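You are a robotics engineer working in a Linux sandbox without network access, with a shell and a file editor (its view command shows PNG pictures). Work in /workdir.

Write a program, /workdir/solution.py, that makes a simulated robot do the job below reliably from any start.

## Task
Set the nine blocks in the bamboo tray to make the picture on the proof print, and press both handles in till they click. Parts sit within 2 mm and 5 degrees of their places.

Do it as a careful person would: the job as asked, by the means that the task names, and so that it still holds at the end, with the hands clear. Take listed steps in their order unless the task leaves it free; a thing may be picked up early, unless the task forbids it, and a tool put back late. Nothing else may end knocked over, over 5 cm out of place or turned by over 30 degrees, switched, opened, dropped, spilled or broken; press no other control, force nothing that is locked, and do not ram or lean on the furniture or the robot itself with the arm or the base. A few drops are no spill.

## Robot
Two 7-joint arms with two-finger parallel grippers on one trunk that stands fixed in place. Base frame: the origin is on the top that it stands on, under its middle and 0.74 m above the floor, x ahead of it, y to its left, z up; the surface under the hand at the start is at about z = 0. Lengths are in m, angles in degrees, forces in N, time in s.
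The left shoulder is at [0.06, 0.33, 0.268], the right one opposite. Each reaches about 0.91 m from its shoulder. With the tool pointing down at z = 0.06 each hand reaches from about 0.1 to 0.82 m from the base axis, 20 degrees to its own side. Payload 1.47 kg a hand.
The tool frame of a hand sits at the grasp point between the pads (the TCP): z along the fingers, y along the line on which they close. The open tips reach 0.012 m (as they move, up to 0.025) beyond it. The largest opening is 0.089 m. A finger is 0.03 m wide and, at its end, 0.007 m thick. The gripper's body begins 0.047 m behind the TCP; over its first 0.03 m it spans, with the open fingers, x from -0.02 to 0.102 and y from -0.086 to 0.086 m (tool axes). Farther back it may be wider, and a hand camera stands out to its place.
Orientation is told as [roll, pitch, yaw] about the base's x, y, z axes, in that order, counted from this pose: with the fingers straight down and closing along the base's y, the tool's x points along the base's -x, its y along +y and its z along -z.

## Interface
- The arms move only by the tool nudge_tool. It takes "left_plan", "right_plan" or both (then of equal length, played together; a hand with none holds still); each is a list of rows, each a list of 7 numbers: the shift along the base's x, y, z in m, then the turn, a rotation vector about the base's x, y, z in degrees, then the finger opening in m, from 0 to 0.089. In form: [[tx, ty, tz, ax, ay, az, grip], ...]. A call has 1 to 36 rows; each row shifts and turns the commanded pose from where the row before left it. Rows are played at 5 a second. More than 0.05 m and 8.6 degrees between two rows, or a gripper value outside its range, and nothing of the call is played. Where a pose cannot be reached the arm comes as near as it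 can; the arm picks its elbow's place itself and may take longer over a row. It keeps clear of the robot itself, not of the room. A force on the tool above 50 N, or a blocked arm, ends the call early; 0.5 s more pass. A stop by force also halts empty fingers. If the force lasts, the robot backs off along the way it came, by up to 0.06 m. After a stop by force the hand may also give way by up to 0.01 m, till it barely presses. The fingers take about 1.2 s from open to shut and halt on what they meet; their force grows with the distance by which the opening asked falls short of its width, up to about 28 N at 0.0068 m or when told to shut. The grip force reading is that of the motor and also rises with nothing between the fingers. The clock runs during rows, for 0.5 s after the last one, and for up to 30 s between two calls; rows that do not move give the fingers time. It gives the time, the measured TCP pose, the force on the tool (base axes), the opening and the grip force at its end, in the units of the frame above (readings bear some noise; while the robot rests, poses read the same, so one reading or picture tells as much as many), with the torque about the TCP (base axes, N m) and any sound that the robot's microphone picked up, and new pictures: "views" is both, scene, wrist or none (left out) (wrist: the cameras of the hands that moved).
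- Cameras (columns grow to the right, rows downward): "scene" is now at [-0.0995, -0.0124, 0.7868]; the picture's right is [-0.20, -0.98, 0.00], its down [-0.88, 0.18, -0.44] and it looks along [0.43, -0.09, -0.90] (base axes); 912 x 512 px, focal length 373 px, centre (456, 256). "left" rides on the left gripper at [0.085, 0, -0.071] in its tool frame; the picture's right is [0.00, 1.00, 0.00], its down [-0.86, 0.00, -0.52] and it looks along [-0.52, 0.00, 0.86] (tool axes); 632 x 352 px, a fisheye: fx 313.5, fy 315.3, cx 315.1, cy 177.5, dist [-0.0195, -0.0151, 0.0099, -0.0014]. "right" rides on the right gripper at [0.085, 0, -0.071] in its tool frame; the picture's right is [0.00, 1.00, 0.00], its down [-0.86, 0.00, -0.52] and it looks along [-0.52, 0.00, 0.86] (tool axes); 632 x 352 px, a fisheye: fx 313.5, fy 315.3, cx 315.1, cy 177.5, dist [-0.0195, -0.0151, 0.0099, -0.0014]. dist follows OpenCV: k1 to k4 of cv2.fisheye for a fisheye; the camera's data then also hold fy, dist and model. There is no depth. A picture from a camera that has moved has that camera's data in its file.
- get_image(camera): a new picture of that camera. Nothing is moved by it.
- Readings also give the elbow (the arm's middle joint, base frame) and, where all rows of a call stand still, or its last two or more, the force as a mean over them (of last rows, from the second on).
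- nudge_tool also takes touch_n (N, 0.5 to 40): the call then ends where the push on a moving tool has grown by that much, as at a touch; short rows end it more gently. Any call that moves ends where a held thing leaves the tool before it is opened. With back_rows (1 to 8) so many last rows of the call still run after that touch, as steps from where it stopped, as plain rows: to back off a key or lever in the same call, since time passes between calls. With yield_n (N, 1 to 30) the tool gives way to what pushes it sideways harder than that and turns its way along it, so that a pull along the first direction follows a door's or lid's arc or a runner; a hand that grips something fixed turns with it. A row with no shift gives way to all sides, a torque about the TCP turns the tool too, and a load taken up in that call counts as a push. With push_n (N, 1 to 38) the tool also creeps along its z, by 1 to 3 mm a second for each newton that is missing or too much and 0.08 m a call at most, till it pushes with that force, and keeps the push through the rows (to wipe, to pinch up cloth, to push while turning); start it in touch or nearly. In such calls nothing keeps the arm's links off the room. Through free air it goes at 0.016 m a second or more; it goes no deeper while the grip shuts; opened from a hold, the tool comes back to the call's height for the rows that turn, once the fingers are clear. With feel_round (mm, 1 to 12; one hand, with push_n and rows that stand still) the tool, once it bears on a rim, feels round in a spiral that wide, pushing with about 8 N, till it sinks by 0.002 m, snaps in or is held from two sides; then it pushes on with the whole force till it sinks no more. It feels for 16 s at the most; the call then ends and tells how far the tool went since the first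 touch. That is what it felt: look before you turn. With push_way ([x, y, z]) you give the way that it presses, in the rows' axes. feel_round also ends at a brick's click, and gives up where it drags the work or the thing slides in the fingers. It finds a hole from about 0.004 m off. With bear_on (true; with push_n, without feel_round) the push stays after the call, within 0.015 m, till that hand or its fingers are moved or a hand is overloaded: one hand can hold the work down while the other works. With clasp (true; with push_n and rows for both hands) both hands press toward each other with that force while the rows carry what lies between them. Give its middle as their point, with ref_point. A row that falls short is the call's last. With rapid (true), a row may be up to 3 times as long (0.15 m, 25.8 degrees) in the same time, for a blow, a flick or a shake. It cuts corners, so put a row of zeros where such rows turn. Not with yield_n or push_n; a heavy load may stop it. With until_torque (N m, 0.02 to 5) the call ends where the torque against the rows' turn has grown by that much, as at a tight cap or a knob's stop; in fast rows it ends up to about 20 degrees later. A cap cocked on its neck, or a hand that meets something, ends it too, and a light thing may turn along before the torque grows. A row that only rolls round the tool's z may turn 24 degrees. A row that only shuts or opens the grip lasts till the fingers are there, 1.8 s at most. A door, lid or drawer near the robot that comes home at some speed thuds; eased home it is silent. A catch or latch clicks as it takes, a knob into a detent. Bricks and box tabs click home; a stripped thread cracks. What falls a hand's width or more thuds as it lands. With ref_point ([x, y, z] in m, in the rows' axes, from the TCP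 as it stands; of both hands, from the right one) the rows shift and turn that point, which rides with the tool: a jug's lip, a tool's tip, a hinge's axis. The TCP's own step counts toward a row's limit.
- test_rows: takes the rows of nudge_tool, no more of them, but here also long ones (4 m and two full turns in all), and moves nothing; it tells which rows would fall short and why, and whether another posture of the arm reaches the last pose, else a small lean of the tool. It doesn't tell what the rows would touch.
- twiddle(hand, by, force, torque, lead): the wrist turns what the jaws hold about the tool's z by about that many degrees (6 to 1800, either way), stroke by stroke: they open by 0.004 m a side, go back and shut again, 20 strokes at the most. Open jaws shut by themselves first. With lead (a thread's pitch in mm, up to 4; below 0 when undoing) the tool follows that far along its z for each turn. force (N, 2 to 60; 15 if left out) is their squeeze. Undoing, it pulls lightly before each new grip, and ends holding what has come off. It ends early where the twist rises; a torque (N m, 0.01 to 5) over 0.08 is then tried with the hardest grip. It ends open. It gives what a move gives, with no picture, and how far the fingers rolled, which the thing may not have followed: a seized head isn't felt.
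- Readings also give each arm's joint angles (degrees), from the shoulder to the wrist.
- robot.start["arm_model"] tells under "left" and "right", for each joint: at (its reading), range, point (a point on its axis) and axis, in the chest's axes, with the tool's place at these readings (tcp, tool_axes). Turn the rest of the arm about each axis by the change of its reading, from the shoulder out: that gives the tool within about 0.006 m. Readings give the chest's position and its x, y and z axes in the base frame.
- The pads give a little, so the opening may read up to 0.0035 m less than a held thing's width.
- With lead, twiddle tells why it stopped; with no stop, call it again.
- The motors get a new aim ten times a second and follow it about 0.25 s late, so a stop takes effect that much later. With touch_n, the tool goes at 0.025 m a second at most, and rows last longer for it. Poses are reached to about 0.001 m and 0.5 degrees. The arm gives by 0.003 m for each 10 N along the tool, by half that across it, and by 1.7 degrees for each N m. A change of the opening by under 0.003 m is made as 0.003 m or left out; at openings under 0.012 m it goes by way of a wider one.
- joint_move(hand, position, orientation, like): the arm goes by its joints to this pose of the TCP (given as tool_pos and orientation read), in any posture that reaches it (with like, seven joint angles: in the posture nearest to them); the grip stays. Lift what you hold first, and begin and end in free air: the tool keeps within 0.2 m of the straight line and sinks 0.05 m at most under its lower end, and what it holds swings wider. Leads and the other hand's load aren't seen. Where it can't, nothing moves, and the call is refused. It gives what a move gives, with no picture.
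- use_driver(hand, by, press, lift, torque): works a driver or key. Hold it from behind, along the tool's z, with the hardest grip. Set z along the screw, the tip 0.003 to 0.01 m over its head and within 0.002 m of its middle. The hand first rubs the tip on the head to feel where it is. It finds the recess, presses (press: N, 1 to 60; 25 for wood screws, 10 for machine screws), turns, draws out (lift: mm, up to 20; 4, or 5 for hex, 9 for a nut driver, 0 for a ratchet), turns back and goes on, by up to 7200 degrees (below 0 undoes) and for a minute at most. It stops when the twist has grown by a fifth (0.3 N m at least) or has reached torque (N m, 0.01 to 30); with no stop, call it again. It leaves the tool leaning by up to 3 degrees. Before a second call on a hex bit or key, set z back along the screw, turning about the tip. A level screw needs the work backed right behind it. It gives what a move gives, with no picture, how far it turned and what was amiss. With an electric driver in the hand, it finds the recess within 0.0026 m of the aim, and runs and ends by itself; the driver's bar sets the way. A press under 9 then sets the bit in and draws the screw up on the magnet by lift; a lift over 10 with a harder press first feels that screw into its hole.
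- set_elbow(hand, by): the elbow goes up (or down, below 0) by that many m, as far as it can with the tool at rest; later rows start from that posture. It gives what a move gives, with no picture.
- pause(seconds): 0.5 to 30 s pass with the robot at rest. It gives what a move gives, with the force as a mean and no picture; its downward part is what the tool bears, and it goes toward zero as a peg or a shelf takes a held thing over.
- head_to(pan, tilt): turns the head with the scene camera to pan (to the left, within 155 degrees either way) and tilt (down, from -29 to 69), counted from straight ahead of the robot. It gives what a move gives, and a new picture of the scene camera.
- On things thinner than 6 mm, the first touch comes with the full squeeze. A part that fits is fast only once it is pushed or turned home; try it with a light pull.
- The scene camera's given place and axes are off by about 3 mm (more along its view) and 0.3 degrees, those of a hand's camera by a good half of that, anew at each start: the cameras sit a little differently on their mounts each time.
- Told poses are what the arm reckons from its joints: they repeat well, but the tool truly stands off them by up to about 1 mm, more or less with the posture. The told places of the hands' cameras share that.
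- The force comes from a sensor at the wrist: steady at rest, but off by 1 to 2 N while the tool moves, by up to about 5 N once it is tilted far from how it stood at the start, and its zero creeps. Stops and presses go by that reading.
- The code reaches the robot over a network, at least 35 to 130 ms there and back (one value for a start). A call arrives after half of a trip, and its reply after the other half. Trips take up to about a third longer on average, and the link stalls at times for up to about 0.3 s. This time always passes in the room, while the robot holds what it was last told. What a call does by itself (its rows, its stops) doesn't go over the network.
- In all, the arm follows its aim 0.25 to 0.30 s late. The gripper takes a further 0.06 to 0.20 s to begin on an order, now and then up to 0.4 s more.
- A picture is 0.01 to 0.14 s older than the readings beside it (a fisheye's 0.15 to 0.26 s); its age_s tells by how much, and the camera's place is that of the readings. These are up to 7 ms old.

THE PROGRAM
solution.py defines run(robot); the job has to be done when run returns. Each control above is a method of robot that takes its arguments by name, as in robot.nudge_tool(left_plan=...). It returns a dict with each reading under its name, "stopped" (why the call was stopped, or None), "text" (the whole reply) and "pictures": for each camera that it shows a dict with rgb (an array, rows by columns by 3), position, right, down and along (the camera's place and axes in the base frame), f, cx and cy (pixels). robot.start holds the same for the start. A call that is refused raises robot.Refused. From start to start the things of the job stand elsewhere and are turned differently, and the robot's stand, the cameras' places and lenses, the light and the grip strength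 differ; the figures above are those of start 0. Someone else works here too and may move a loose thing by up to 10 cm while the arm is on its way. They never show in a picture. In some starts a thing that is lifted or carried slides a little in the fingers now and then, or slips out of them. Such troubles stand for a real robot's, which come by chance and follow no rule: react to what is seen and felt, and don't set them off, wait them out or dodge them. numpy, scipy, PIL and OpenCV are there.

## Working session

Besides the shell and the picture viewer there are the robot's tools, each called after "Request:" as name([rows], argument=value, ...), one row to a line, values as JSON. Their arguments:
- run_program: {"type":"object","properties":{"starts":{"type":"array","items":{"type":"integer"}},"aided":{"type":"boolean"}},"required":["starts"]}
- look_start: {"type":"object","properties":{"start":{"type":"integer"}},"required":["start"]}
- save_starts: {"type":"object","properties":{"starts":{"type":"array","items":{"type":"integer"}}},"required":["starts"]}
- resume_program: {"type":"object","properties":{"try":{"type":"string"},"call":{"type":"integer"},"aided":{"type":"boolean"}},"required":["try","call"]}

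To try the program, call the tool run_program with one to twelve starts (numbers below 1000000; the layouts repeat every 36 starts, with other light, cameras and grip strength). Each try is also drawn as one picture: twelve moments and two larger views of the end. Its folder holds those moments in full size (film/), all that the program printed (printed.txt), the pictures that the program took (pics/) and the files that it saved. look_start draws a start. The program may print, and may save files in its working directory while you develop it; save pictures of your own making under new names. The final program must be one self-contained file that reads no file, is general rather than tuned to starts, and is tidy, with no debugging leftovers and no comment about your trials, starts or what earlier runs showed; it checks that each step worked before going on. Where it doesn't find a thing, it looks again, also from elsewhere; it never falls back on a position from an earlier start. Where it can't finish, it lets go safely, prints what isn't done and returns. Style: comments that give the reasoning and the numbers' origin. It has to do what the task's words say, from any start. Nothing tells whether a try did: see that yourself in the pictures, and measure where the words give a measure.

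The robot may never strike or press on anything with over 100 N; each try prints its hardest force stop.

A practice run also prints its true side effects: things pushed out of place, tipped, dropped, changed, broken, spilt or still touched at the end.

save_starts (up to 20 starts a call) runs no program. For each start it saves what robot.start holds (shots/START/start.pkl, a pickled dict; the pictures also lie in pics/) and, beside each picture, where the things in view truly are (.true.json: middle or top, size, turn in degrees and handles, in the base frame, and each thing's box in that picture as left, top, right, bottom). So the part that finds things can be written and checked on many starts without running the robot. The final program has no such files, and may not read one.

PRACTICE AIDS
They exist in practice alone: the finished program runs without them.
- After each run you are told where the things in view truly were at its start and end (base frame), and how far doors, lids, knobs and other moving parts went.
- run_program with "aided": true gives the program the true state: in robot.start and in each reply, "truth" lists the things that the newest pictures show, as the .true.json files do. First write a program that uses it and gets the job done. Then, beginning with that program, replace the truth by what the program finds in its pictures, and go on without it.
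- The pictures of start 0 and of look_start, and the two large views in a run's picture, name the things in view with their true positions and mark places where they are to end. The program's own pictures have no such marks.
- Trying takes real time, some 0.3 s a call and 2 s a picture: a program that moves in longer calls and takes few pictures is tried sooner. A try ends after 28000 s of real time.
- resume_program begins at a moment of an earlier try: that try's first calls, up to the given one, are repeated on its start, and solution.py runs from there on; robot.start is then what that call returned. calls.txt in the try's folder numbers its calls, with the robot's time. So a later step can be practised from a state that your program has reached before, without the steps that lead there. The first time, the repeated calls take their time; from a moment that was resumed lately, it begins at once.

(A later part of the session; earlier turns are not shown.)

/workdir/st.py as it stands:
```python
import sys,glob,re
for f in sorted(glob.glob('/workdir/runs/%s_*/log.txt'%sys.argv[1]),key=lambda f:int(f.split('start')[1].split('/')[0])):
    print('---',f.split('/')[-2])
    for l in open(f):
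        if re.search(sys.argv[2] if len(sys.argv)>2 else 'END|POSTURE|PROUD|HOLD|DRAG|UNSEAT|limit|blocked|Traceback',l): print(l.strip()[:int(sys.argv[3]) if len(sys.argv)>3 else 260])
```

Request:
run_program(starts=[34,0,3,8,10,12,13,14,15,16,17,18], aided=true)

```text
start 34: the program ran to its end; ended at 1039 s after 677 calls; force stops 0; side effects: none; picture: runs/021_start34/film.png
truly, at the start (base frame, m): bamboo tray middle [0.267, -0.133, 0.018], turned -9.0 degrees; blue picture block middle [0.458, -0.22, 0.012], turned -21.0 degrees; white picture block middle [0.245, 0.253, 0.013], turned -78.0 degrees; yellow picture block middle [0.208, 0.048, 0.017], turned -162.0 degrees; green picture block middle [0.343, -0.301, 0.017], turned 52.0 degrees; red picture block middle [0.366, 0.029, 0.017], turned -52.0 degrees; orange picture block middle [0.471, 0.191, 0.012], turned -43.0 degrees; teal picture block middle [0.426, -0.324, 0.017], turned 101.0 degrees; purple picture block middle [0.081, 0.094, 0.006], turned -111.0 degrees; pink picture block middle [0.278, 0.055, 0.017], turned -96.0 degrees; tray handle middle [0.429, -0.411, 0.018], turned -48.0 degrees; tray handle middle [0.292, -0.513, 0.007], turned -130.0 degrees; proof print middle [0.621, -0.117, 0.133], turned -89.0 degrees; picture work board middle [0.313, -0.115, 0.011], turned -92.0 degrees
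truly, at the end (base frame, m): bamboo tray middle [0.268, -0.133, 0.018], turned -9.0 degrees; blue picture block middle [0.217, -0.065, 0.027], turned -9.0 degrees; white picture block middle [0.277, -0.074, 0.028], turned -9.0 degrees; yellow picture block middle [0.336, -0.083, 0.029], turned -9.0 degrees; green picture block middle [0.208, -0.124, 0.027], turned -8.0 degrees; red picture block middle [0.268, -0.133, 0.028], turned -9.0 degrees; orange picture block middle [0.327, -0.142, 0.029], turned -9.0 degrees; teal picture block middle [0.2, -0.184, 0.027], turned -9.0 degrees; purple picture block middle [0.258, -0.192, 0.028], turned -8.0 degrees; pink picture block middle [0.317, -0.202, 0.029], turned -9.0 degrees; tray handle middle [0.161, -0.117, 0.039], turned -9.0 degrees; tray handle middle [0.374, -0.149, 0.041], turned 172.0 degrees; white printed t-shirt middle [0.236, 0.565, 0.024], its own corners (two of the hem, then the upper outer ends) [[0.229, 0.595, 0.001], [0.217, 0.573, 0.001], [0.26, 0.516, 0.001], [0.156, 0.581, 0.007]], the middle of its top edge [0.297, 0.566, 0.01], 23% lying open
Done: the nine blocks make the picture, and both handles have clicked home.

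start 0: the program ran to its end; ended at 995 s after 635 calls; force stops 0; side effects: none; picture: runs/021_start0/film.png
truly, at the start (base frame, m): bamboo tray middle [0.265, -0.05, 0.019], turned -90.0 degrees; blue picture block middle [-0.01, -0.202, 0.006], turned 151.0 degrees; white picture block middle [0.315, 0.131, 0.017], turned -159.0 degrees; yellow picture block middle [0.222, 0.151, 0.017], turned -48.0 degrees; green picture block middle [0.243, -0.212, 0.017], turned 83.0 degrees; red picture block middle [0.418, 0.148, 0.006], turned -171.0 degrees; orange picture block middle [0.145, 0.125, 0.017], turned 13.0 degrees; teal picture block middle [0.297, -0.472, 0.006], turned 91.0 degrees; purple picture block middle [0.206, 0.303, 0.016], turned -63.0 degrees; pink picture block middle [0.291, 0.259, 0.017], turned -5.0 degrees; tray handle middle [0.198, -0.44, 0.013], turned -57.0 degrees; tray handle middle [0.346, -0.308, 0.018], turned 15.0 degrees; proof print middle [0.556, 0.012, 0.133], turned -90.0 degrees; picture work board middle [0.26, -0.05, 0.011], turned -90.0 degrees
truly, at the end (base frame, m): bamboo tray middle [0.265, -0.05, 0.019], turned -90.0 degrees; blue picture block middle [0.326, 0.01, 0.029], turned -90.0 degrees; white picture block middle [0.325, -0.05, 0.029], turned -90.0 degrees; yellow picture block middle [0.325, -0.11, 0.029], turned -90.0 degrees; green picture block middle [0.265, 0.01, 0.029], turned -91.0 degrees; red picture block middle [0.265, -0.05, 0.029], turned -90.0 degrees; orange picture block middle [0.265, -0.111, 0.029], turned -90.0 degrees; teal picture block middle [0.205, 0.01, 0.029], turned -89.0 degrees; purple picture block middle [0.206, -0.051, 0.029], turned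 -90.0 degrees; pink picture block middle [0.205, -0.11, 0.029], turned -90.0 degrees; tray handle middle [0.265, 0.058, 0.041], turned 90.0 degrees; tray handle middle [0.265, -0.158, 0.041], turned 90.0 degrees
Done: the nine blocks make the picture, and both handles have clicked home.

start 3: the program ran to its end; ended at 922 s after 623 calls; force stops 0; side effects: none; picture: runs/021_start3/film.png
truly, at the start (base frame, m): bamboo tray middle [0.276, 0.011, 0.019], turned 19.0 degrees; blue picture block middle [0.052, -0.19, 0.006], turned 62.0 degrees; white picture block middle [0.287, 0.393, 0.006], turned 127.0 degrees; yellow picture block middle [0.426, 0.34, 0.017], turned 33.0 degrees; green picture block middle [0.493, -0.231, 0.006], turned 71.0 degrees; red picture block middle [0.501, 0.183, 0.006], turned 16.0 degrees; orange picture block middle [0.291, 0.301, 0.017], turned -122.0 degrees; teal picture block middle [0.242, -0.172, 0.017], turned 102.0 degrees; purple picture block middle [0.311, 0.224, 0.017], turned 32.0 degrees; pink picture block middle [0.126, 0.203, 0.006], turned 108.0 degrees; tray handle middle [0.257, -0.377, 0.011], turned -75.0 degrees; tray handle middle [0.257, -0.241, 0.033], turned 104.0 degrees; picture work board middle [0.31, 0.0, 0.011], turned -90.0 degrees; proof print middle [0.621, -0.032, 0.133], turned -89.0 degrees; white printed t-shirt middle [0.236, 0.666, 0.024], its own corners (two of the hem, then the upper outer ends) [[0.229, 0.695, 0.001], [0.217, 0.673, 0.001], [0.259, 0.616, 0.001], [0.155, 0.682, 0.007]], the middle of its top edge [0.297, 0.666, 0.01], 23% lying open
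truly, at the end (base frame, m): bamboo tray middle [0.276, 0.011, 0.019], turned 19.0 degrees; blue picture block middle [0.353, -0.025, 0.029], turned -161.0 degrees; white picture block middle [0.296, -0.046, 0.029], turned -160.0 degrees; yellow picture block middle [0.239, -0.065, 0.029], turned -161.0 degrees; green picture block middle [0.333, 0.031, 0.029], turned -161.0 degrees; red picture block middle [0.276, 0.011, 0.029], turned -161.0 degrees; orange picture block middle [0.22, -0.009, 0.029], turned -161.0 degrees; teal picture block middle [0.313, 0.088, 0.029], turned -161.0 degrees; purple picture block middle [0.256, 0.068, 0.029], turned -160.0 degrees; pink picture block middle [0.2, 0.047, 0.029], turned -161.0 degrees; tray handle middle [0.378, 0.047, 0.041], turned -161.0 degrees; tray handle middle [0.174, -0.025, 0.041], turned -161.0 degrees
Done: the nine blocks make the picture, and both handles have clicked home.

start 8: the program ran to its end; ended at 952 s after 653 calls; force stops 0; side effects: none; picture: runs/021_start8/film.png
truly, at the start (base frame, m): bamboo tray middle [0.315, -0.15, 0.019], turned -90.0 degrees; blue picture block middle [0.387, -0.35, 0.017], turned -162.0 degrees; white picture block middle [0.518, 0.121, 0.006], turned 51.0 degrees; yellow picture block middle [0.39, 0.092, 0.017], turned -108.0 degrees; green picture block middle [0.183, -0.398, 0.017], turned -141.0 degrees; red picture block middle [0.168, 0.048, 0.013], turned 73.0 degrees; orange picture block middle [0.264, 0.14, 0.017], turned 29.0 degrees; teal picture block middle [0.257, -0.528, 0.012], turned 157.0 degrees; purple picture block middle [0.463, -0.03, 0.006], turned 171.0 degrees; pink picture block middle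 [0.09, -0.225, 0.006], turned -162.0 degrees; tray handle middle [0.458, -0.306, 0.014], turned -13.0 degrees; tray handle middle [0.388, -0.467, 0.018], turned -33.0 degrees; proof print middle [0.62, -0.165, 0.133], turned -88.0 degrees; picture work board middle [0.31, -0.15, 0.011], turned -90.0 degrees
truly, at the end (base frame, m): bamboo tray middle [0.315, -0.15, 0.019], turned -90.0 degrees; blue picture block middle [0.376, -0.089, 0.029], turned -90.0 degrees; white picture block middle [0.376, -0.15, 0.029], turned -90.0 degrees; yellow picture block middle [0.375, -0.21, 0.029], turned -90.0 degrees; green picture block middle [0.315, -0.09, 0.029], turned -90.0 degrees; red picture block middle [0.315, -0.15, 0.029], turned -90.0 degrees; orange picture block middle [0.315, -0.21, 0.029], turned -90.0 degrees; teal picture block middle [0.255, -0.089, 0.029], turned -90.0 degrees; purple picture block middle [0.255, -0.15, 0.029], turned -90.0 degrees; pink picture block middle [0.254, -0.209, 0.029], turned -90.0 degrees; tray handle middle [0.315, -0.258, 0.041], turned -90.0 degrees; tray handle middle [0.315, -0.042, 0.041], turned -90.0 degrees; white printed t-shirt middle [0.236, 0.516, 0.024], its own corners (two of the hem, then the upper outer ends) [[0.229, 0.545, 0.001], [0.217, 0.523, 0.001], [0.259, 0.466, 0.001], [0.156, 0.532, 0.007]], the middle of its top edge [0.297, 0.516, 0.01], 23% lying open; picture work board middle [0.31, -0.15, 0.011], turned -90.0 degrees
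Done: the nine blocks make the picture, and both handles have clicked home.

start 10: the program ran to its end; ended at 1186 s after 798 calls; force stops 0; side effects: none; picture: runs/021_start10/film.png
truly, at the start (base frame, m): bamboo tray middle [0.346, -0.037, 0.019], turned -90.0 degrees; blue picture block middle [0.447, -0.223, 0.017], turned 175.0 degrees; white picture block middle [0.339, 0.26, 0.017], turned 111.0 degrees; yellow picture block middle [0.416, 0.184, 0.017], turned 104.0 degrees; green picture block middle [0.259, -0.318, 0.017], turned -96.0 degrees; red picture block middle [0.446, 0.306, 0.017], turned 18.0 degrees; orange picture block middle [0.051, 0.162, 0.006], turned -77.0 degrees; teal picture block middle [0.194, -0.186, 0.012], turned 68.0 degrees; purple picture block middle [0.152, 0.211, 0.006], turned 142.0 degrees; pink picture block middle [0.341, 0.168, 0.017], turned -172.0 degrees; tray handle middle [0.204, -0.311, 0.013], turned -180.0 degrees; tray handle middle [0.308, -0.437, 0.007], turned -42.0 degrees; picture work board middle [0.341, -0.037, 0.011], turned -90.0 degrees; proof print middle [0.594, 0.022, 0.133], turned -95.0 degrees
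truly, at the end (base frame, m): bamboo tray middle [0.347, -0.037, 0.019], turned -90.0 degrees; blue picture block middle [0.407, 0.023, 0.029], turned -90.0 degrees; white picture block middle [0.406, -0.037, 0.029], turned -89.0 degrees; yellow picture block middle [0.407, -0.097, 0.029], turned -90.0 degrees; green picture block middle [0.347, 0.023, 0.029], turned -90.0 degrees; red picture block middle [0.346, -0.037, 0.029], turned -90.0 degrees; orange picture block middle [0.346, -0.098, 0.029], turned -90.0 degrees; teal picture block middle [0.287, 0.023, 0.029], turned -90.0 degrees; purple picture block middle [0.287, -0.037, 0.029], turned -90.0 degrees; pink picture block middle [0.287, -0.097, 0.029], turned -89.0 degrees; tray handle middle [0.347, -0.145, 0.041], turned -90.0 degrees; tray handle middle [0.347, 0.071, 0.041], turned -90.0 degrees
Done: the nine blocks make the picture, and both handles have clicked home.

start 12: the program ran to its end; ended at 997 s after 687 calls; force stops 0; side effects: none; picture: runs/021_start12/film.png
truly, at the start (base frame, m): bamboo tray middle [0.315, -0.1, 0.019], turned -90.0 degrees; blue picture block middle [0.356, -0.285, 0.017], turned 147.0 degrees; white picture block middle [0.475, 0.122, 0.006], turned 160.0 degrees; yellow picture block middle [0.379, 0.279, 0.012], turned -143.0 degrees; green picture block middle [0.19, -0.345, 0.017], turned 26.0 degrees; red picture block middle [0.283, 0.156, 0.017], turned 178.0 degrees; orange picture block middle [0.107, 0.077, 0.006], turned 16.0 degrees; teal picture block middle [0.146, -0.2, 0.006], turned -45.0 degrees; purple picture block middle [0.213, 0.102, 0.017], turned 133.0 degrees; pink picture block middle [0.372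, 0.12, 0.017], turned -164.0 degrees; tray handle middle [0.447, -0.296, 0.015], turned -27.0 degrees; tray handle middle [0.243, -0.47, 0.014], turned -63.0 degrees; proof print middle [0.608, -0.135, 0.133], turned -91.0 degrees; picture work board middle [0.31, -0.1, 0.011], turned -90.0 degrees
truly, at the end (base frame, m): bamboo tray middle [0.315, -0.1, 0.019], turned -90.0 degrees; blue picture block middle [0.375, -0.04, 0.029], turned -89.0 degrees; white picture block middle [0.375, -0.1, 0.029], turned -90.0 degrees; yellow picture block middle [0.375, -0.16, 0.029], turned -90.0 degrees; green picture block middle [0.315, -0.04, 0.029], turned -90.0 degrees; red picture block middle [0.315, -0.099, 0.029], turned -90.0 degrees; orange picture block middle [0.315, -0.159, 0.029], turned -90.0 degrees; teal picture block middle [0.255, -0.04, 0.029], turned -90.0 degrees; purple picture block middle [0.255, -0.1, 0.029], turned -91.0 degrees; pink picture block middle [0.255, -0.161, 0.029], turned -90.0 degrees; tray handle middle [0.315, -0.208, 0.041], turned 90.0 degrees; tray handle middle [0.315, 0.008, 0.041], turned -90.0 degrees; white printed t-shirt middle [0.236, 0.565, 0.024], its own corners (two of the hem, then the upper outer ends) [[0.229, 0.595, 0.001], [0.217, 0.573, 0.001], [0.26, 0.516, 0.001], [0.156, 0.581, 0.007]], the middle of its top edge [0.297, 0.566, 0.01], 23% lying open
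Done: the nine blocks make the picture, and both handles have clicked home.

start 13: the program ran to its end; ended at 1001 s after 688 calls; force stops 0; side effects: none; picture: runs/021_start13/film.png
truly, at the start (base frame, m): bamboo tray middle [0.315, 0.1, 0.019], turned -90.0 degrees; blue picture block middle [0.371, -0.062, 0.017], turned 173.0 degrees; white picture block middle [0.174, 0.393, 0.014], turned 10.0 degrees; yellow picture block middle [0.359, 0.464, 0.013], turned -72.0 degrees; green picture block middle [0.13, -0.134, 0.006], turned -177.0 degrees; red picture block middle [0.482, 0.409, 0.006], turned -124.0 degrees; orange picture block middle [0.113, 0.02, 0.006], turned -152.0 degrees; teal picture block middle [0.24, -0.104, 0.017], turned 82.0 degrees; purple picture block middle [0.457, 0.278, 0.012], turned -162.0 degrees; pink picture block middle [0.214, 0.323, 0.017], turned -4.0 degrees; tray handle middle [0.423, -0.178, 0.018], turned -3.0 degrees; tray handle middle [0.326, -0.251, 0.028], turned -77.0 degrees; proof print middle [0.612, 0.083, 0.133], turned -90.0 degrees; picture work board middle [0.31, 0.1, 0.011], turned -90.0 degrees; white printed t-shirt middle [0.236, 0.765, 0.024], its own corners (two of the hem, then the upper outer ends) [[0.229, 0.795, 0.001], [0.217, 0.773, 0.001], [0.26, 0.716, 0.001], [0.156, 0.781, 0.007]], the middle of its top edge [0.297, 0.766, 0.01], 23% lying open
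truly, at the end (base frame, m): bamboo tray middle [0.315, 0.1, 0.019], turned -90.0 degrees; blue picture block middle [0.375, 0.16, 0.029], turned -90.0 degrees; white picture block middle [0.375, 0.099, 0.029], turned -90.0 degrees; yellow picture block middle [0.375, 0.041, 0.029], turned -90.0 degrees; green picture block middle [0.315, 0.16, 0.029], turned -90.0 degrees; red picture block middle [0.315, 0.099, 0.029], turned -90.0 degrees; orange picture block middle [0.315, 0.04, 0.029], turned -90.0 degrees; teal picture block middle [0.255, 0.16, 0.029], turned -90.0 degrees; purple picture block middle [0.255, 0.1, 0.029], turned -90.0 degrees; pink picture block middle [0.255, 0.04, 0.029], turned -90.0 degrees; tray handle middle [0.315, -0.008, 0.041], turned 90.0 degrees; tray handle middle [0.315, 0.208, 0.041], turned -90.0 degrees
Done: the nine blocks make the picture, and both handles have clicked home.

start 14: the program ran to its end; ended at 1038 s after 667 calls; force stops 0; side effects: none; picture: runs/021_start14/film.png
truly, at the start (base frame, m): bamboo tray middle [0.315, 0.0, 0.019], turned -90.0 degrees; blue picture block middle [0.342, -0.198, 0.017], turned -180.0 degrees; white picture block middle [0.44, 0.338, 0.016], turned -133.0 degrees; yellow picture block middle [0.386, 0.243, 0.017], turned -108.0 degrees; green picture block middle [0.132, -0.219, 0.006], turned -34.0 degrees; red picture block middle [0.278, 0.332, 0.017], turned 177.0 degrees; orange picture block middle [0.529, 0.164, 0.006], turned 53.0 degrees; teal picture block middle [0.22, -0.36, 0.014], turned -84.0 degrees; purple picture block middle [0.342, 0.355, 0.015], turned 97.0 degrees; pink picture block middle [0.263, 0.258, 0.017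], turned -53.0 degrees; tray handle middle [0.139, -0.113, 0.013], turned -146.0 degrees; tray handle middle [0.39, -0.383, 0.013], turned -90.0 degrees; proof print middle [0.593, -0.049, 0.133], turned -80.0 degrees; picture work board middle [0.31, 0.0, 0.011], turned -90.0 degrees; white printed t-shirt middle [0.236, 0.665, 0.024], its own corners (two of the hem, then the upper outer ends) [[0.229, 0.695, 0.001], [0.217, 0.673, 0.001], [0.26, 0.616, 0.001], [0.156, 0.681, 0.007]], the middle of its top edge [0.297, 0.666, 0.01], 23% lying open
truly, at the end (base frame, m): bamboo tray middle [0.315, 0.0, 0.019], turned -90.0 degrees; blue picture block middle [0.375, 0.06, 0.029], turned -90.0 degrees; white picture block middle [0.375, 0.0, 0.029], turned -90.0 degrees; yellow picture block middle [0.375, -0.06, 0.029], turned -91.0 degrees; green picture block middle [0.316, 0.06, 0.029], turned -90.0 degrees; red picture block middle [0.314, 0.0, 0.029], turned -90.0 degrees; orange picture block middle [0.315, -0.06, 0.029], turned -90.0 degrees; teal picture block middle [0.255, 0.06, 0.029], turned -90.0 degrees; purple picture block middle [0.255, 0.0, 0.029], turned -89.0 degrees; pink picture block middle [0.256, -0.06, 0.029], turned -90.0 degrees; tray handle middle [0.315, -0.108, 0.041], turned 90.0 degrees; tray handle middle [0.315, 0.108, 0.041], turned 90.0 degrees
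Done: the nine blocks make the picture, and both handles have clicked home.

start 15: the program ran to its end; ended at 897 s after 602 calls; force stops 0; side effects: none; picture: runs/021_start15/film.png
truly, at the start (base frame, m): bamboo tray middle [0.277, -0.026, 0.019], turned -1.0 degrees; blue picture block middle [0.431, -0.261, 0.006], turned 55.0 degrees; white picture block middle [0.232, 0.279, 0.017], turned -99.0 degrees; yellow picture block middle [0.477, 0.214, 0.006], turned 166.0 degrees; green picture block middle [0.161, -0.239, 0.017], turned 139.0 degrees; red picture block middle [0.388, 0.274, 0.017], turned 147.0 degrees; orange picture block middle [0.187, 0.187, 0.017], turned 41.0 degrees; teal picture block middle [0.286, -0.203, 0.017], turned 97.0 degrees; purple picture block middle [0.313, 0.283, 0.017], turned 167.0 degrees; pink picture block middle [0.349, 0.152, 0.017], turned 148.0 degrees; tray handle middle [0.288, -0.323, 0.035], turned 9.0 degrees; tray handle middle [0.156, -0.17, 0.018], turned 179.0 degrees; proof print middle [0.602, 0.001, 0.133], turned -87.0 degrees; picture work board middle [0.281, -0.042, 0.011], turned -95.0 degrees; white printed t-shirt middle [0.236, 0.666, 0.024], its own corners (two of the hem, then the upper outer ends) [[0.229, 0.695, 0.001], [0.217, 0.673, 0.001], [0.259, 0.616, 0.001], [0.155, 0.682, 0.007]], the middle of its top edge [0.297, 0.666, 0.01], 23% lying open
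truly, at the end (base frame, m): bamboo tray middle [0.277, -0.026, 0.019], turned -1.0 degrees; blue picture block middle [0.218, 0.035, 0.029], turned -1.0 degrees; white picture block middle [0.278, 0.034, 0.029], turned -1.0 degrees; yellow picture block middle [0.339, 0.033, 0.029], turned -1.0 degrees; green picture block middle [0.217, -0.024, 0.029], turned -1.0 degrees; red picture block middle [0.277, -0.026, 0.029], turned -1.0 degrees; orange picture block middle [0.338, -0.027, 0.029], turned -1.0 degrees; teal picture block middle [0.216, -0.085, 0.029], turned -1.0 degrees; purple picture block middle [0.276, -0.086, 0.029], turned -1.0 degrees; pink picture block middle [0.336, -0.088, 0.029], turned -1.0 degrees; tray handle middle [0.169, -0.024, 0.041], turned -2.0 degrees; tray handle middle [0.385, -0.028, 0.041], turned 179.0 degrees
Done: the nine blocks make the picture, and both handles have clicked home.

start 16: the program ran to its end; ended at 963 s after 646 calls; force stops 0; side effects: none; picture: runs/021_start16/film.png
truly, at the start (base frame, m): bamboo tray middle [0.34, -0.042, 0.019], turned -17.0 degrees; blue picture block middle [0.376, -0.445, 0.006], turned -131.0 degrees; white picture block middle [0.313, 0.232, 0.017], turned 4.0 degrees; yellow picture block middle [0.393, 0.285, 0.017], turned 84.0 degrees; green picture block middle [0.463, -0.319, 0.012], turned -41.0 degrees; red picture block middle [0.243, 0.133, 0.017], turned 171.0 degrees; orange picture block middle [0.458, 0.147, 0.011], turned 3.0 degrees; teal picture block middle [0.166, -0.239, 0.013], turned 30.0 degrees; purple picture block middle [0.449, 0.216, 0.013], turned -10.0 degrees; pink picture block middle [0.096, 0.135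, 0.006], turned -160.0 degrees; tray handle middle [0.232, -0.274, 0.018], turned -61.0 degrees; tray handle middle [0.229, -0.432, 0.013], turned -90.0 degrees; proof print middle [0.616, -0.002, 0.133], turned -88.0 degrees; picture work board middle [0.31, -0.05, 0.011], turned -90.0 degrees; white printed t-shirt middle [0.236, 0.615, 0.024], its own corners (two of the hem, then the upper outer ends) [[0.229, 0.645, 0.001], [0.217, 0.623, 0.001], [0.26, 0.566, 0.001], [0.156, 0.631, 0.007]], the middle of its top edge [0.297, 0.616, 0.01], 23% lying open
truly, at the end (base frame, m): bamboo tray middle [0.34, -0.042, 0.019], turned -17.0 degrees; blue picture block middle [0.299, 0.033, 0.029], turned -17.0 degrees; white picture block middle [0.358, 0.015, 0.029], turned -17.0 degrees; yellow picture block middle [0.415, -0.002, 0.029], turned -17.0 degrees; green picture block middle [0.283, -0.025, 0.029], turned -17.0 degrees; red picture block middle [0.34, -0.042, 0.029], turned -17.0 degrees; orange picture block middle [0.397, -0.059, 0.029], turned -17.0 degrees; teal picture block middle [0.265, -0.083, 0.029], turned -17.0 degrees; purple picture block middle [0.323, -0.1, 0.029], turned -16.0 degrees; pink picture block middle [0.38, -0.117, 0.029], turned -16.0 degrees; tray handle middle [0.444, -0.073, 0.041], turned 163.0 degrees; tray handle middle [0.237, -0.011, 0.041], turned 163.0 degrees
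Done: the nine blocks make the picture, and both handles have clicked home.

start 17: the program ran to its end; ended at 1082 s after 702 calls; force stops 0; side effects: none; picture: runs/021_start17/film.png
truly, at the start (base frame, m): bamboo tray middle [0.261, 0.021, 0.019], turned 89.0 degrees; blue picture block middle [0.203, -0.253, 0.017], turned -66.0 degrees; white picture block middle [0.202, 0.329, 0.017], turned -42.0 degrees; yellow picture block middle [0.529, 0.213, 0.006], turned 110.0 degrees; green picture block middle [0.173, -0.174, 0.014], turned 129.0 degrees; red picture block middle [0.452, 0.384, 0.006], turned -155.0 degrees; orange picture block middle [0.445, 0.145, 0.014], turned 10.0 degrees; teal picture block middle [0.446, -0.178, 0.014], turned -122.0 degrees; purple picture block middle [0.315, 0.302, 0.017], turned 77.0 degrees; pink picture block middle [0.053, 0.158, 0.006], turned -108.0 degrees; tray handle middle [0.317, -0.181, 0.018], turned -23.0 degrees; tray handle middle [0.239, -0.354, 0.016], turned -57.0 degrees; proof print middle [0.611, -0.007, 0.133], turned -91.0 degrees; picture work board middle [0.31, 0.0, 0.011], turned -90.0 degrees; white printed t-shirt middle [0.236, 0.665, 0.024], its own corners (two of the hem, then the upper outer ends) [[0.229, 0.695, 0.001], [0.217, 0.673, 0.001], [0.26, 0.616, 0.001], [0.156, 0.681, 0.007]], the middle of its top edge [0.297, 0.666, 0.01], 23% lying open
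truly, at the end (base frame, m): bamboo tray middle [0.261, 0.021, 0.019], turned 89.0 degrees; blue picture block middle [0.322, 0.08, 0.029], turned -91.0 degrees; white picture block middle [0.321, 0.02, 0.029], turned -91.0 degrees; yellow picture block middle [0.32, -0.041, 0.029], turned -91.0 degrees; green picture block middle [0.263, 0.081, 0.029], turned -91.0 degrees; red picture block middle [0.261, 0.02, 0.029], turned -91.0 degrees; orange picture block middle [0.26, -0.04, 0.029], turned -91.0 degrees; teal picture block middle [0.203, 0.082, 0.029], turned -91.0 degrees; purple picture block middle [0.201, 0.022, 0.029], turned -91.0 degrees; pink picture block middle [0.2, -0.037, 0.029], turned -92.0 degrees; tray handle middle [0.263, 0.129, 0.041], turned -91.0 degrees; tray handle middle [0.259, -0.087, 0.041], turned -92.0 degrees
Done: the nine blocks make the picture, and both handles have clicked home.

start 18: the program ran to its end; ended at 910 s after 612 calls; force stops 0; side effects: none; picture: runs/021_start18/film.png
truly, at the start (base frame, m): bamboo tray middle [0.328, -0.098, 0.019], turned -90.0 degrees; blue picture block middle [0.454, -0.365, 0.015], turned -43.0 degrees; white picture block middle [0.311, 0.235, 0.017], turned -179.0 degrees; yellow picture block middle [0.42, 0.142, 0.017], turned 54.0 degrees; green picture block middle [0.326, -0.262, 0.017], turned 91.0 degrees; red picture block middle [0.145, 0.105, 0.006], turned 108.0 degrees; orange picture block middle [0.175, -0.219, 0.012], turned 38.0 degrees; teal picture block middle [0.432, -0.492, 0.006], turned -16.0 degrees; purple picture block middle [0.394, 0.235, 0.017], turned -81.0 degrees; pink picture block middle [0.178, 0.204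, 0.013], turned 127.0 degrees; tray handle middle [0.239, -0.447, 0.018], turned -108.0 degrees; tray handle middle [0.488, -0.259, 0.007], turned -153.0 degrees; proof print middle [0.613, -0.099, 0.133], turned -90.0 degrees; picture work board middle [0.323, -0.098, 0.011], turned -90.0 degrees
truly, at the end (base frame, m): bamboo tray middle [0.328, -0.098, 0.019], turned -90.0 degrees; blue picture block middle [0.389, -0.039, 0.029], turned -90.0 degrees; white picture block middle [0.388, -0.099, 0.029], turned -90.0 degrees; yellow picture block middle [0.388, -0.158, 0.029], turned -90.0 degrees; green picture block middle [0.328, -0.038, 0.029], turned -90.0 degrees; red picture block middle [0.329, -0.098, 0.029], turned -90.0 degrees; orange picture block middle [0.328, -0.158, 0.029], turned -90.0 degrees; teal picture block middle [0.268, -0.038, 0.029], turned -90.0 degrees; purple picture block middle [0.268, -0.098, 0.029], turned -90.0 degrees; pink picture block middle [0.268, -0.158, 0.029], turned -90.0 degrees; tray handle middle [0.328, -0.206, 0.041], turned -90.0 degrees; tray handle middle [0.329, 0.01, 0.041], turned -90.0 degrees; white printed t-shirt middle [0.236, 0.566, 0.024], its own corners (two of the hem, then the upper outer ends) [[0.229, 0.595, 0.001], [0.217, 0.573, 0.001], [0.259, 0.516, 0.001], [0.155, 0.582, 0.007]], the middle of its top edge [0.297, 0.566, 0.01], 23% lying open
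Done: the nine blocks make the picture, and both handles have clicked home.
```

```bash
cd /workdir; ls runs/021_start17/film; python3 -c "
from PIL import Image
im=Image.open('runs/021_start17/film.png'); print(im.size)"; python3 st.py 021 'END|POSTURE|UNSEAT|limit|blocked|DRAG' 330
```

```text
00_0s.png
01_52s.png
02_94s.png
03_137s.png
04_193s.png
05_270s.png
06_376s.png
07_518s.png
08_711s.png
09_832s.png
10_974s.png
11_1082s.png
(1280, 1000)
--- 021_start0
733.8   POSTURE 487 right from [133.5, -76.1, -54.8, 120.6, 75.0, 23.2, -92.6] like [138. -85. -33. 117.  22.  90. -79.] got [92.0, -50.4, -41.4, 111.5, 54.2, 121.6, -112.8] 3.5s
995.3 END views 76 real 1417 {'block slipped out of fingers': 2, 'right arm came out in another ': 1, 'no clear way for right arm': 2, 'joint_move was refused: it fou': 2}
--- 021_start3
616.8   POSTURE 436 left from [-48.2, -48.1, 86.9, 133.8, -124.2, -64.7, -66.0] like [-48. -51.  52. 130. -55.  20. -72.] got [-29.2, -35.0, 45.1, 127.2, -76.0, 37.4, -61.2] 6.2s
921.7 END views 81 real 1345 {'block slipped out of fingers': 1, 'joint_move was refused: it fou': 1, 'right arm came out in another ': 1}
--- 021_start8
238.9   POSTURE 176 right from [163.3, -54.2, -97.4, 115.0, 120.4, -70.1, 90.5] like [156. -67. -69. 114.  71.   6.  98.] got [142.2, -25.5, -83.8, 113.5, 103.9, 44.4, 95.1] 5.2s
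244.1   POSTURE 177 right from [142.2, -25.5, -83.8, 113.5, 103.9, 44.4, 95.1] like [141. -59. -47. 113.  37. 101. 105.] got [121.2, -42.1, -46.3, 111.1, 50.2, 115.6, 91.1] 2.3s
695.5   POSTURE 498 right from [127.1, -66.3, -38.4, 136.1, -64.6, 88.6, -19.5] like [140. -93. -11. 113. -30. 157. -22.] got [65.4, -65.1, -26.8, 123.7, -27.2, 116.0, -94.3] 2.3s
951.8 END views 81 real 1351 {'block does not go in': 1, 'right arm came out in another ': 2, 'no clear way for right arm': 1}
--- 021_start10
1185.6 END views 112 real 1602 {'block that lies face down is n': 1, 'block slipped out of fingers': 2, 'block does not go in': 1, 'fingers missed block': 1, 'joint_move was refused: it fou': 2}
--- 021_start12
11.6   POSTURE 4 left from [108.5, -63.5, -27.9, 113.2, -26.6, 124.7, -82.4] like [140. -93. -11. 113. -30. 157. -22.] got [89.7, -76.1, -26.7, 121.0, -33.7, 128.2, -74.7] 1.9s
996.6 END views 92 real 1395 {'left arm came out in another p': 1, 'block slipped out of fingers': 3, 'right arm stopped on its way: ': 1, 'block that lies face down is n': 1, 'no clear way for right arm': 2}
--- 021_start13
661.7   POSTURE 478 left from [-62.1, -47.6, 93.5, 125.6, -125.5, -64.7, 1.9] like [-60. -52.  57. 126. -54.  21.   4.] got [-35.9, -29.6, 49.6, 122.6, -80.9, 43.9, 16.6] 3.8s
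1001.4 END views 90 real 1426 {'block does not go in': 1, 'handle is not seen in fingers': 1}
--- 021_start14
74.7   POSTURE 35 right from [-35.4, -50.7, 12.8, 126.4, 10.2, 103.3, -114.9] like [-42. -40.  32. 128. -62.  17. -66.] got [4.6, -29.9, 3.8, 125.7, -86.7, 41.9, -56.2] 3.0s
830.5   POSTURE 547 right from [94.1, 66.8, -152.8, 123.2, 28.5, 118.1, -105.2] like [ 112.   60. -138.  132.  -24.   58.  -85.] got [65.9, -41.8, -30.1, 125.0, -85.0, 128.6, -47.4] 3.7s
1037.7 END views 83 real 1444 {'right arm came out in another ': 2, 'block slipped out of fingers': 2, 'no clear way for right arm': 1, 'joint_move was refused: it fou': 8, 'left arm stopped on its way: N': 4, 'left arm came out in another p': 1, 'nudge_tool was refused: row 1 ': 2, 'hands could not get at handle': 1}
--- 021_start15
896.6 END views 76 real 1281 {'block slipped out of fingers': 1}
--- 021_start16
792.2   POSTURE 546 right from [127.6, -75.4, -64.4, 145.6, 112.7, -47.2, 99.2] like [131. -81. -47. 135.  65.  20. 103.] got [79.8, -37.0, -37.8, 133.5, 102.4, 75.2, 96.6] 3.3s
963.4 END views 79 real 1395 {'no clear way for right arm': 1, 'right arm came out in another ': 1}
--- 021_start17
91.1   POSTURE 42 right from [-60.7, -57.2, 22.4, 125.3, 19.7, 108.5, 138.5] like [-65. -55.  42. 133. -32.  49. 134.] got [-35.7, -38.6, 27.9, 129.7, -57.2, 67.2, 151.5] 2.5s
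239.8   POSTURE 153 right from [-64.0, -50.0, 108.8, 100.8, -135.6, -58.7, 33.7] like [-61. -53.  65. 113. -58.  25.  42.] got [-47.4, -30.1, 69.0, 110.6, -83.4, 46.3, 50.7] 3.4s
1081.5 END views 91 real 1524 {'right arm has no posture for i': 1, 'block slipped out of fingers': 2, 'tray is not where it was': 2, 'block that lies face down slip': 2, 'joint_move was refused: it fou': 2, 'right arm came out in another ': 1}
--- 021_start18
756.5   POSTURE 522 right from [92.0, -47.3, -61.2, 123.5, 92.5, 25.0, 84.9] like [ 76. -61. -41. 125.  29.  58. 103.] got [51.2, -45.2, -35.0, 122.1, 51.7, 73.5, 86.8] 1.8s
910.1 END views 77 real 1313 {'no clear way for right arm': 1}
--- 021_start34
1039.1 END views 83 real 1462 {'block does not go in': 1, 'joint_move was refused: it fou': 2, 'right arm stopped on its way: ': 1, 'right arm fell short': 1}
```

View /workdir/runs/021_start17/film.png

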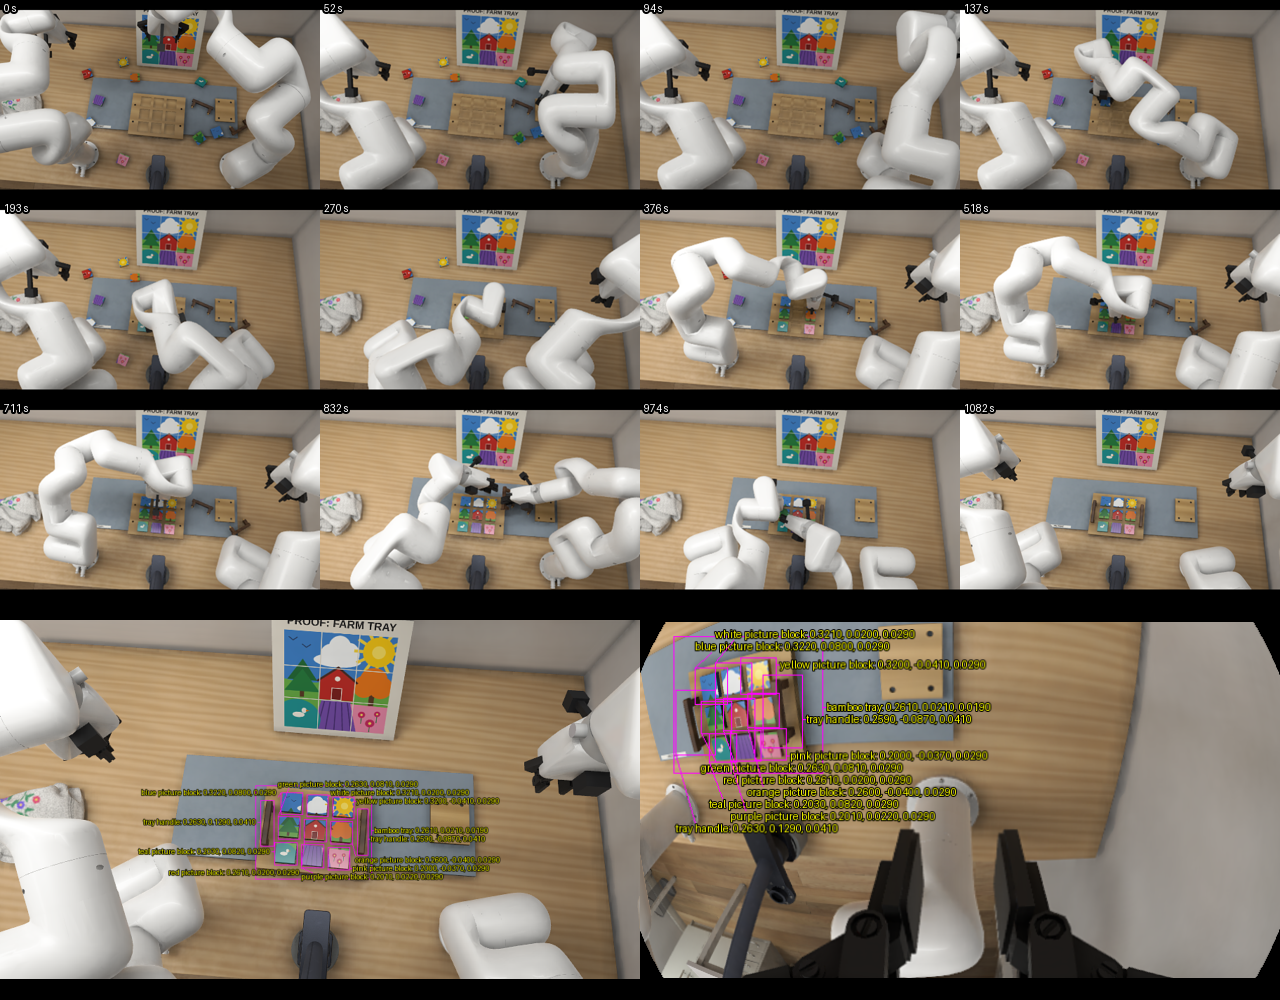

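```bash
cd /workdir && ls && wc -l src/*.py && ls runs | tail -30
```

```text
build.py
dev.py
ed.py
exp0.py
exp1.py
exp10.py
exp2.py
exp3.py
exp4.py
exp5.py
exp6.py
exp7.py
exp8.py
exp9.py
explib.py
geo.py
lib0.py
mk.sh
mont.py
pics
rp.py
runs
shots
solution.py
src
src_ctx3
src_ctx4
src_ctx5
src_ctx6
st.py
start0
survey.py
survey2.py
sv.py
t_all.py
t_b1.py
t_b2.py
t_b3.py
t_c1.py
t_c2.py
t_c3.py
t_carve.py
t_cast.py
t_f1.py
t_f2.py
t_f3.py
t_h1.py
t_h2.py
t_kin.py
t_motion.py
t_o.py
t_plan.py
t_print.py
t_rect.py
t_rep.py
t_s.py
t_s2.py
t_s3.py
tmp
vt.py
   317 src/p1_geometry.py
   651 src/p2_vision.py
   243 src/p3_motion.py
   315 src/p4_scene.py
   573 src/p5_task.py
  2099 total
019_start1
019_start13
019_start15
019_start16
019_start24
019_start3
019_start34
019_start9
020_start1
020_start11
020_start19
020_start2
020_start34
020_start4
020_start5
020_start6
020_start7
020_start9
021_start0
021_start10
021_start12
021_start13
021_start14
021_start15
021_start16
021_start17
021_start18
021_start3
021_start34
021_start8
```

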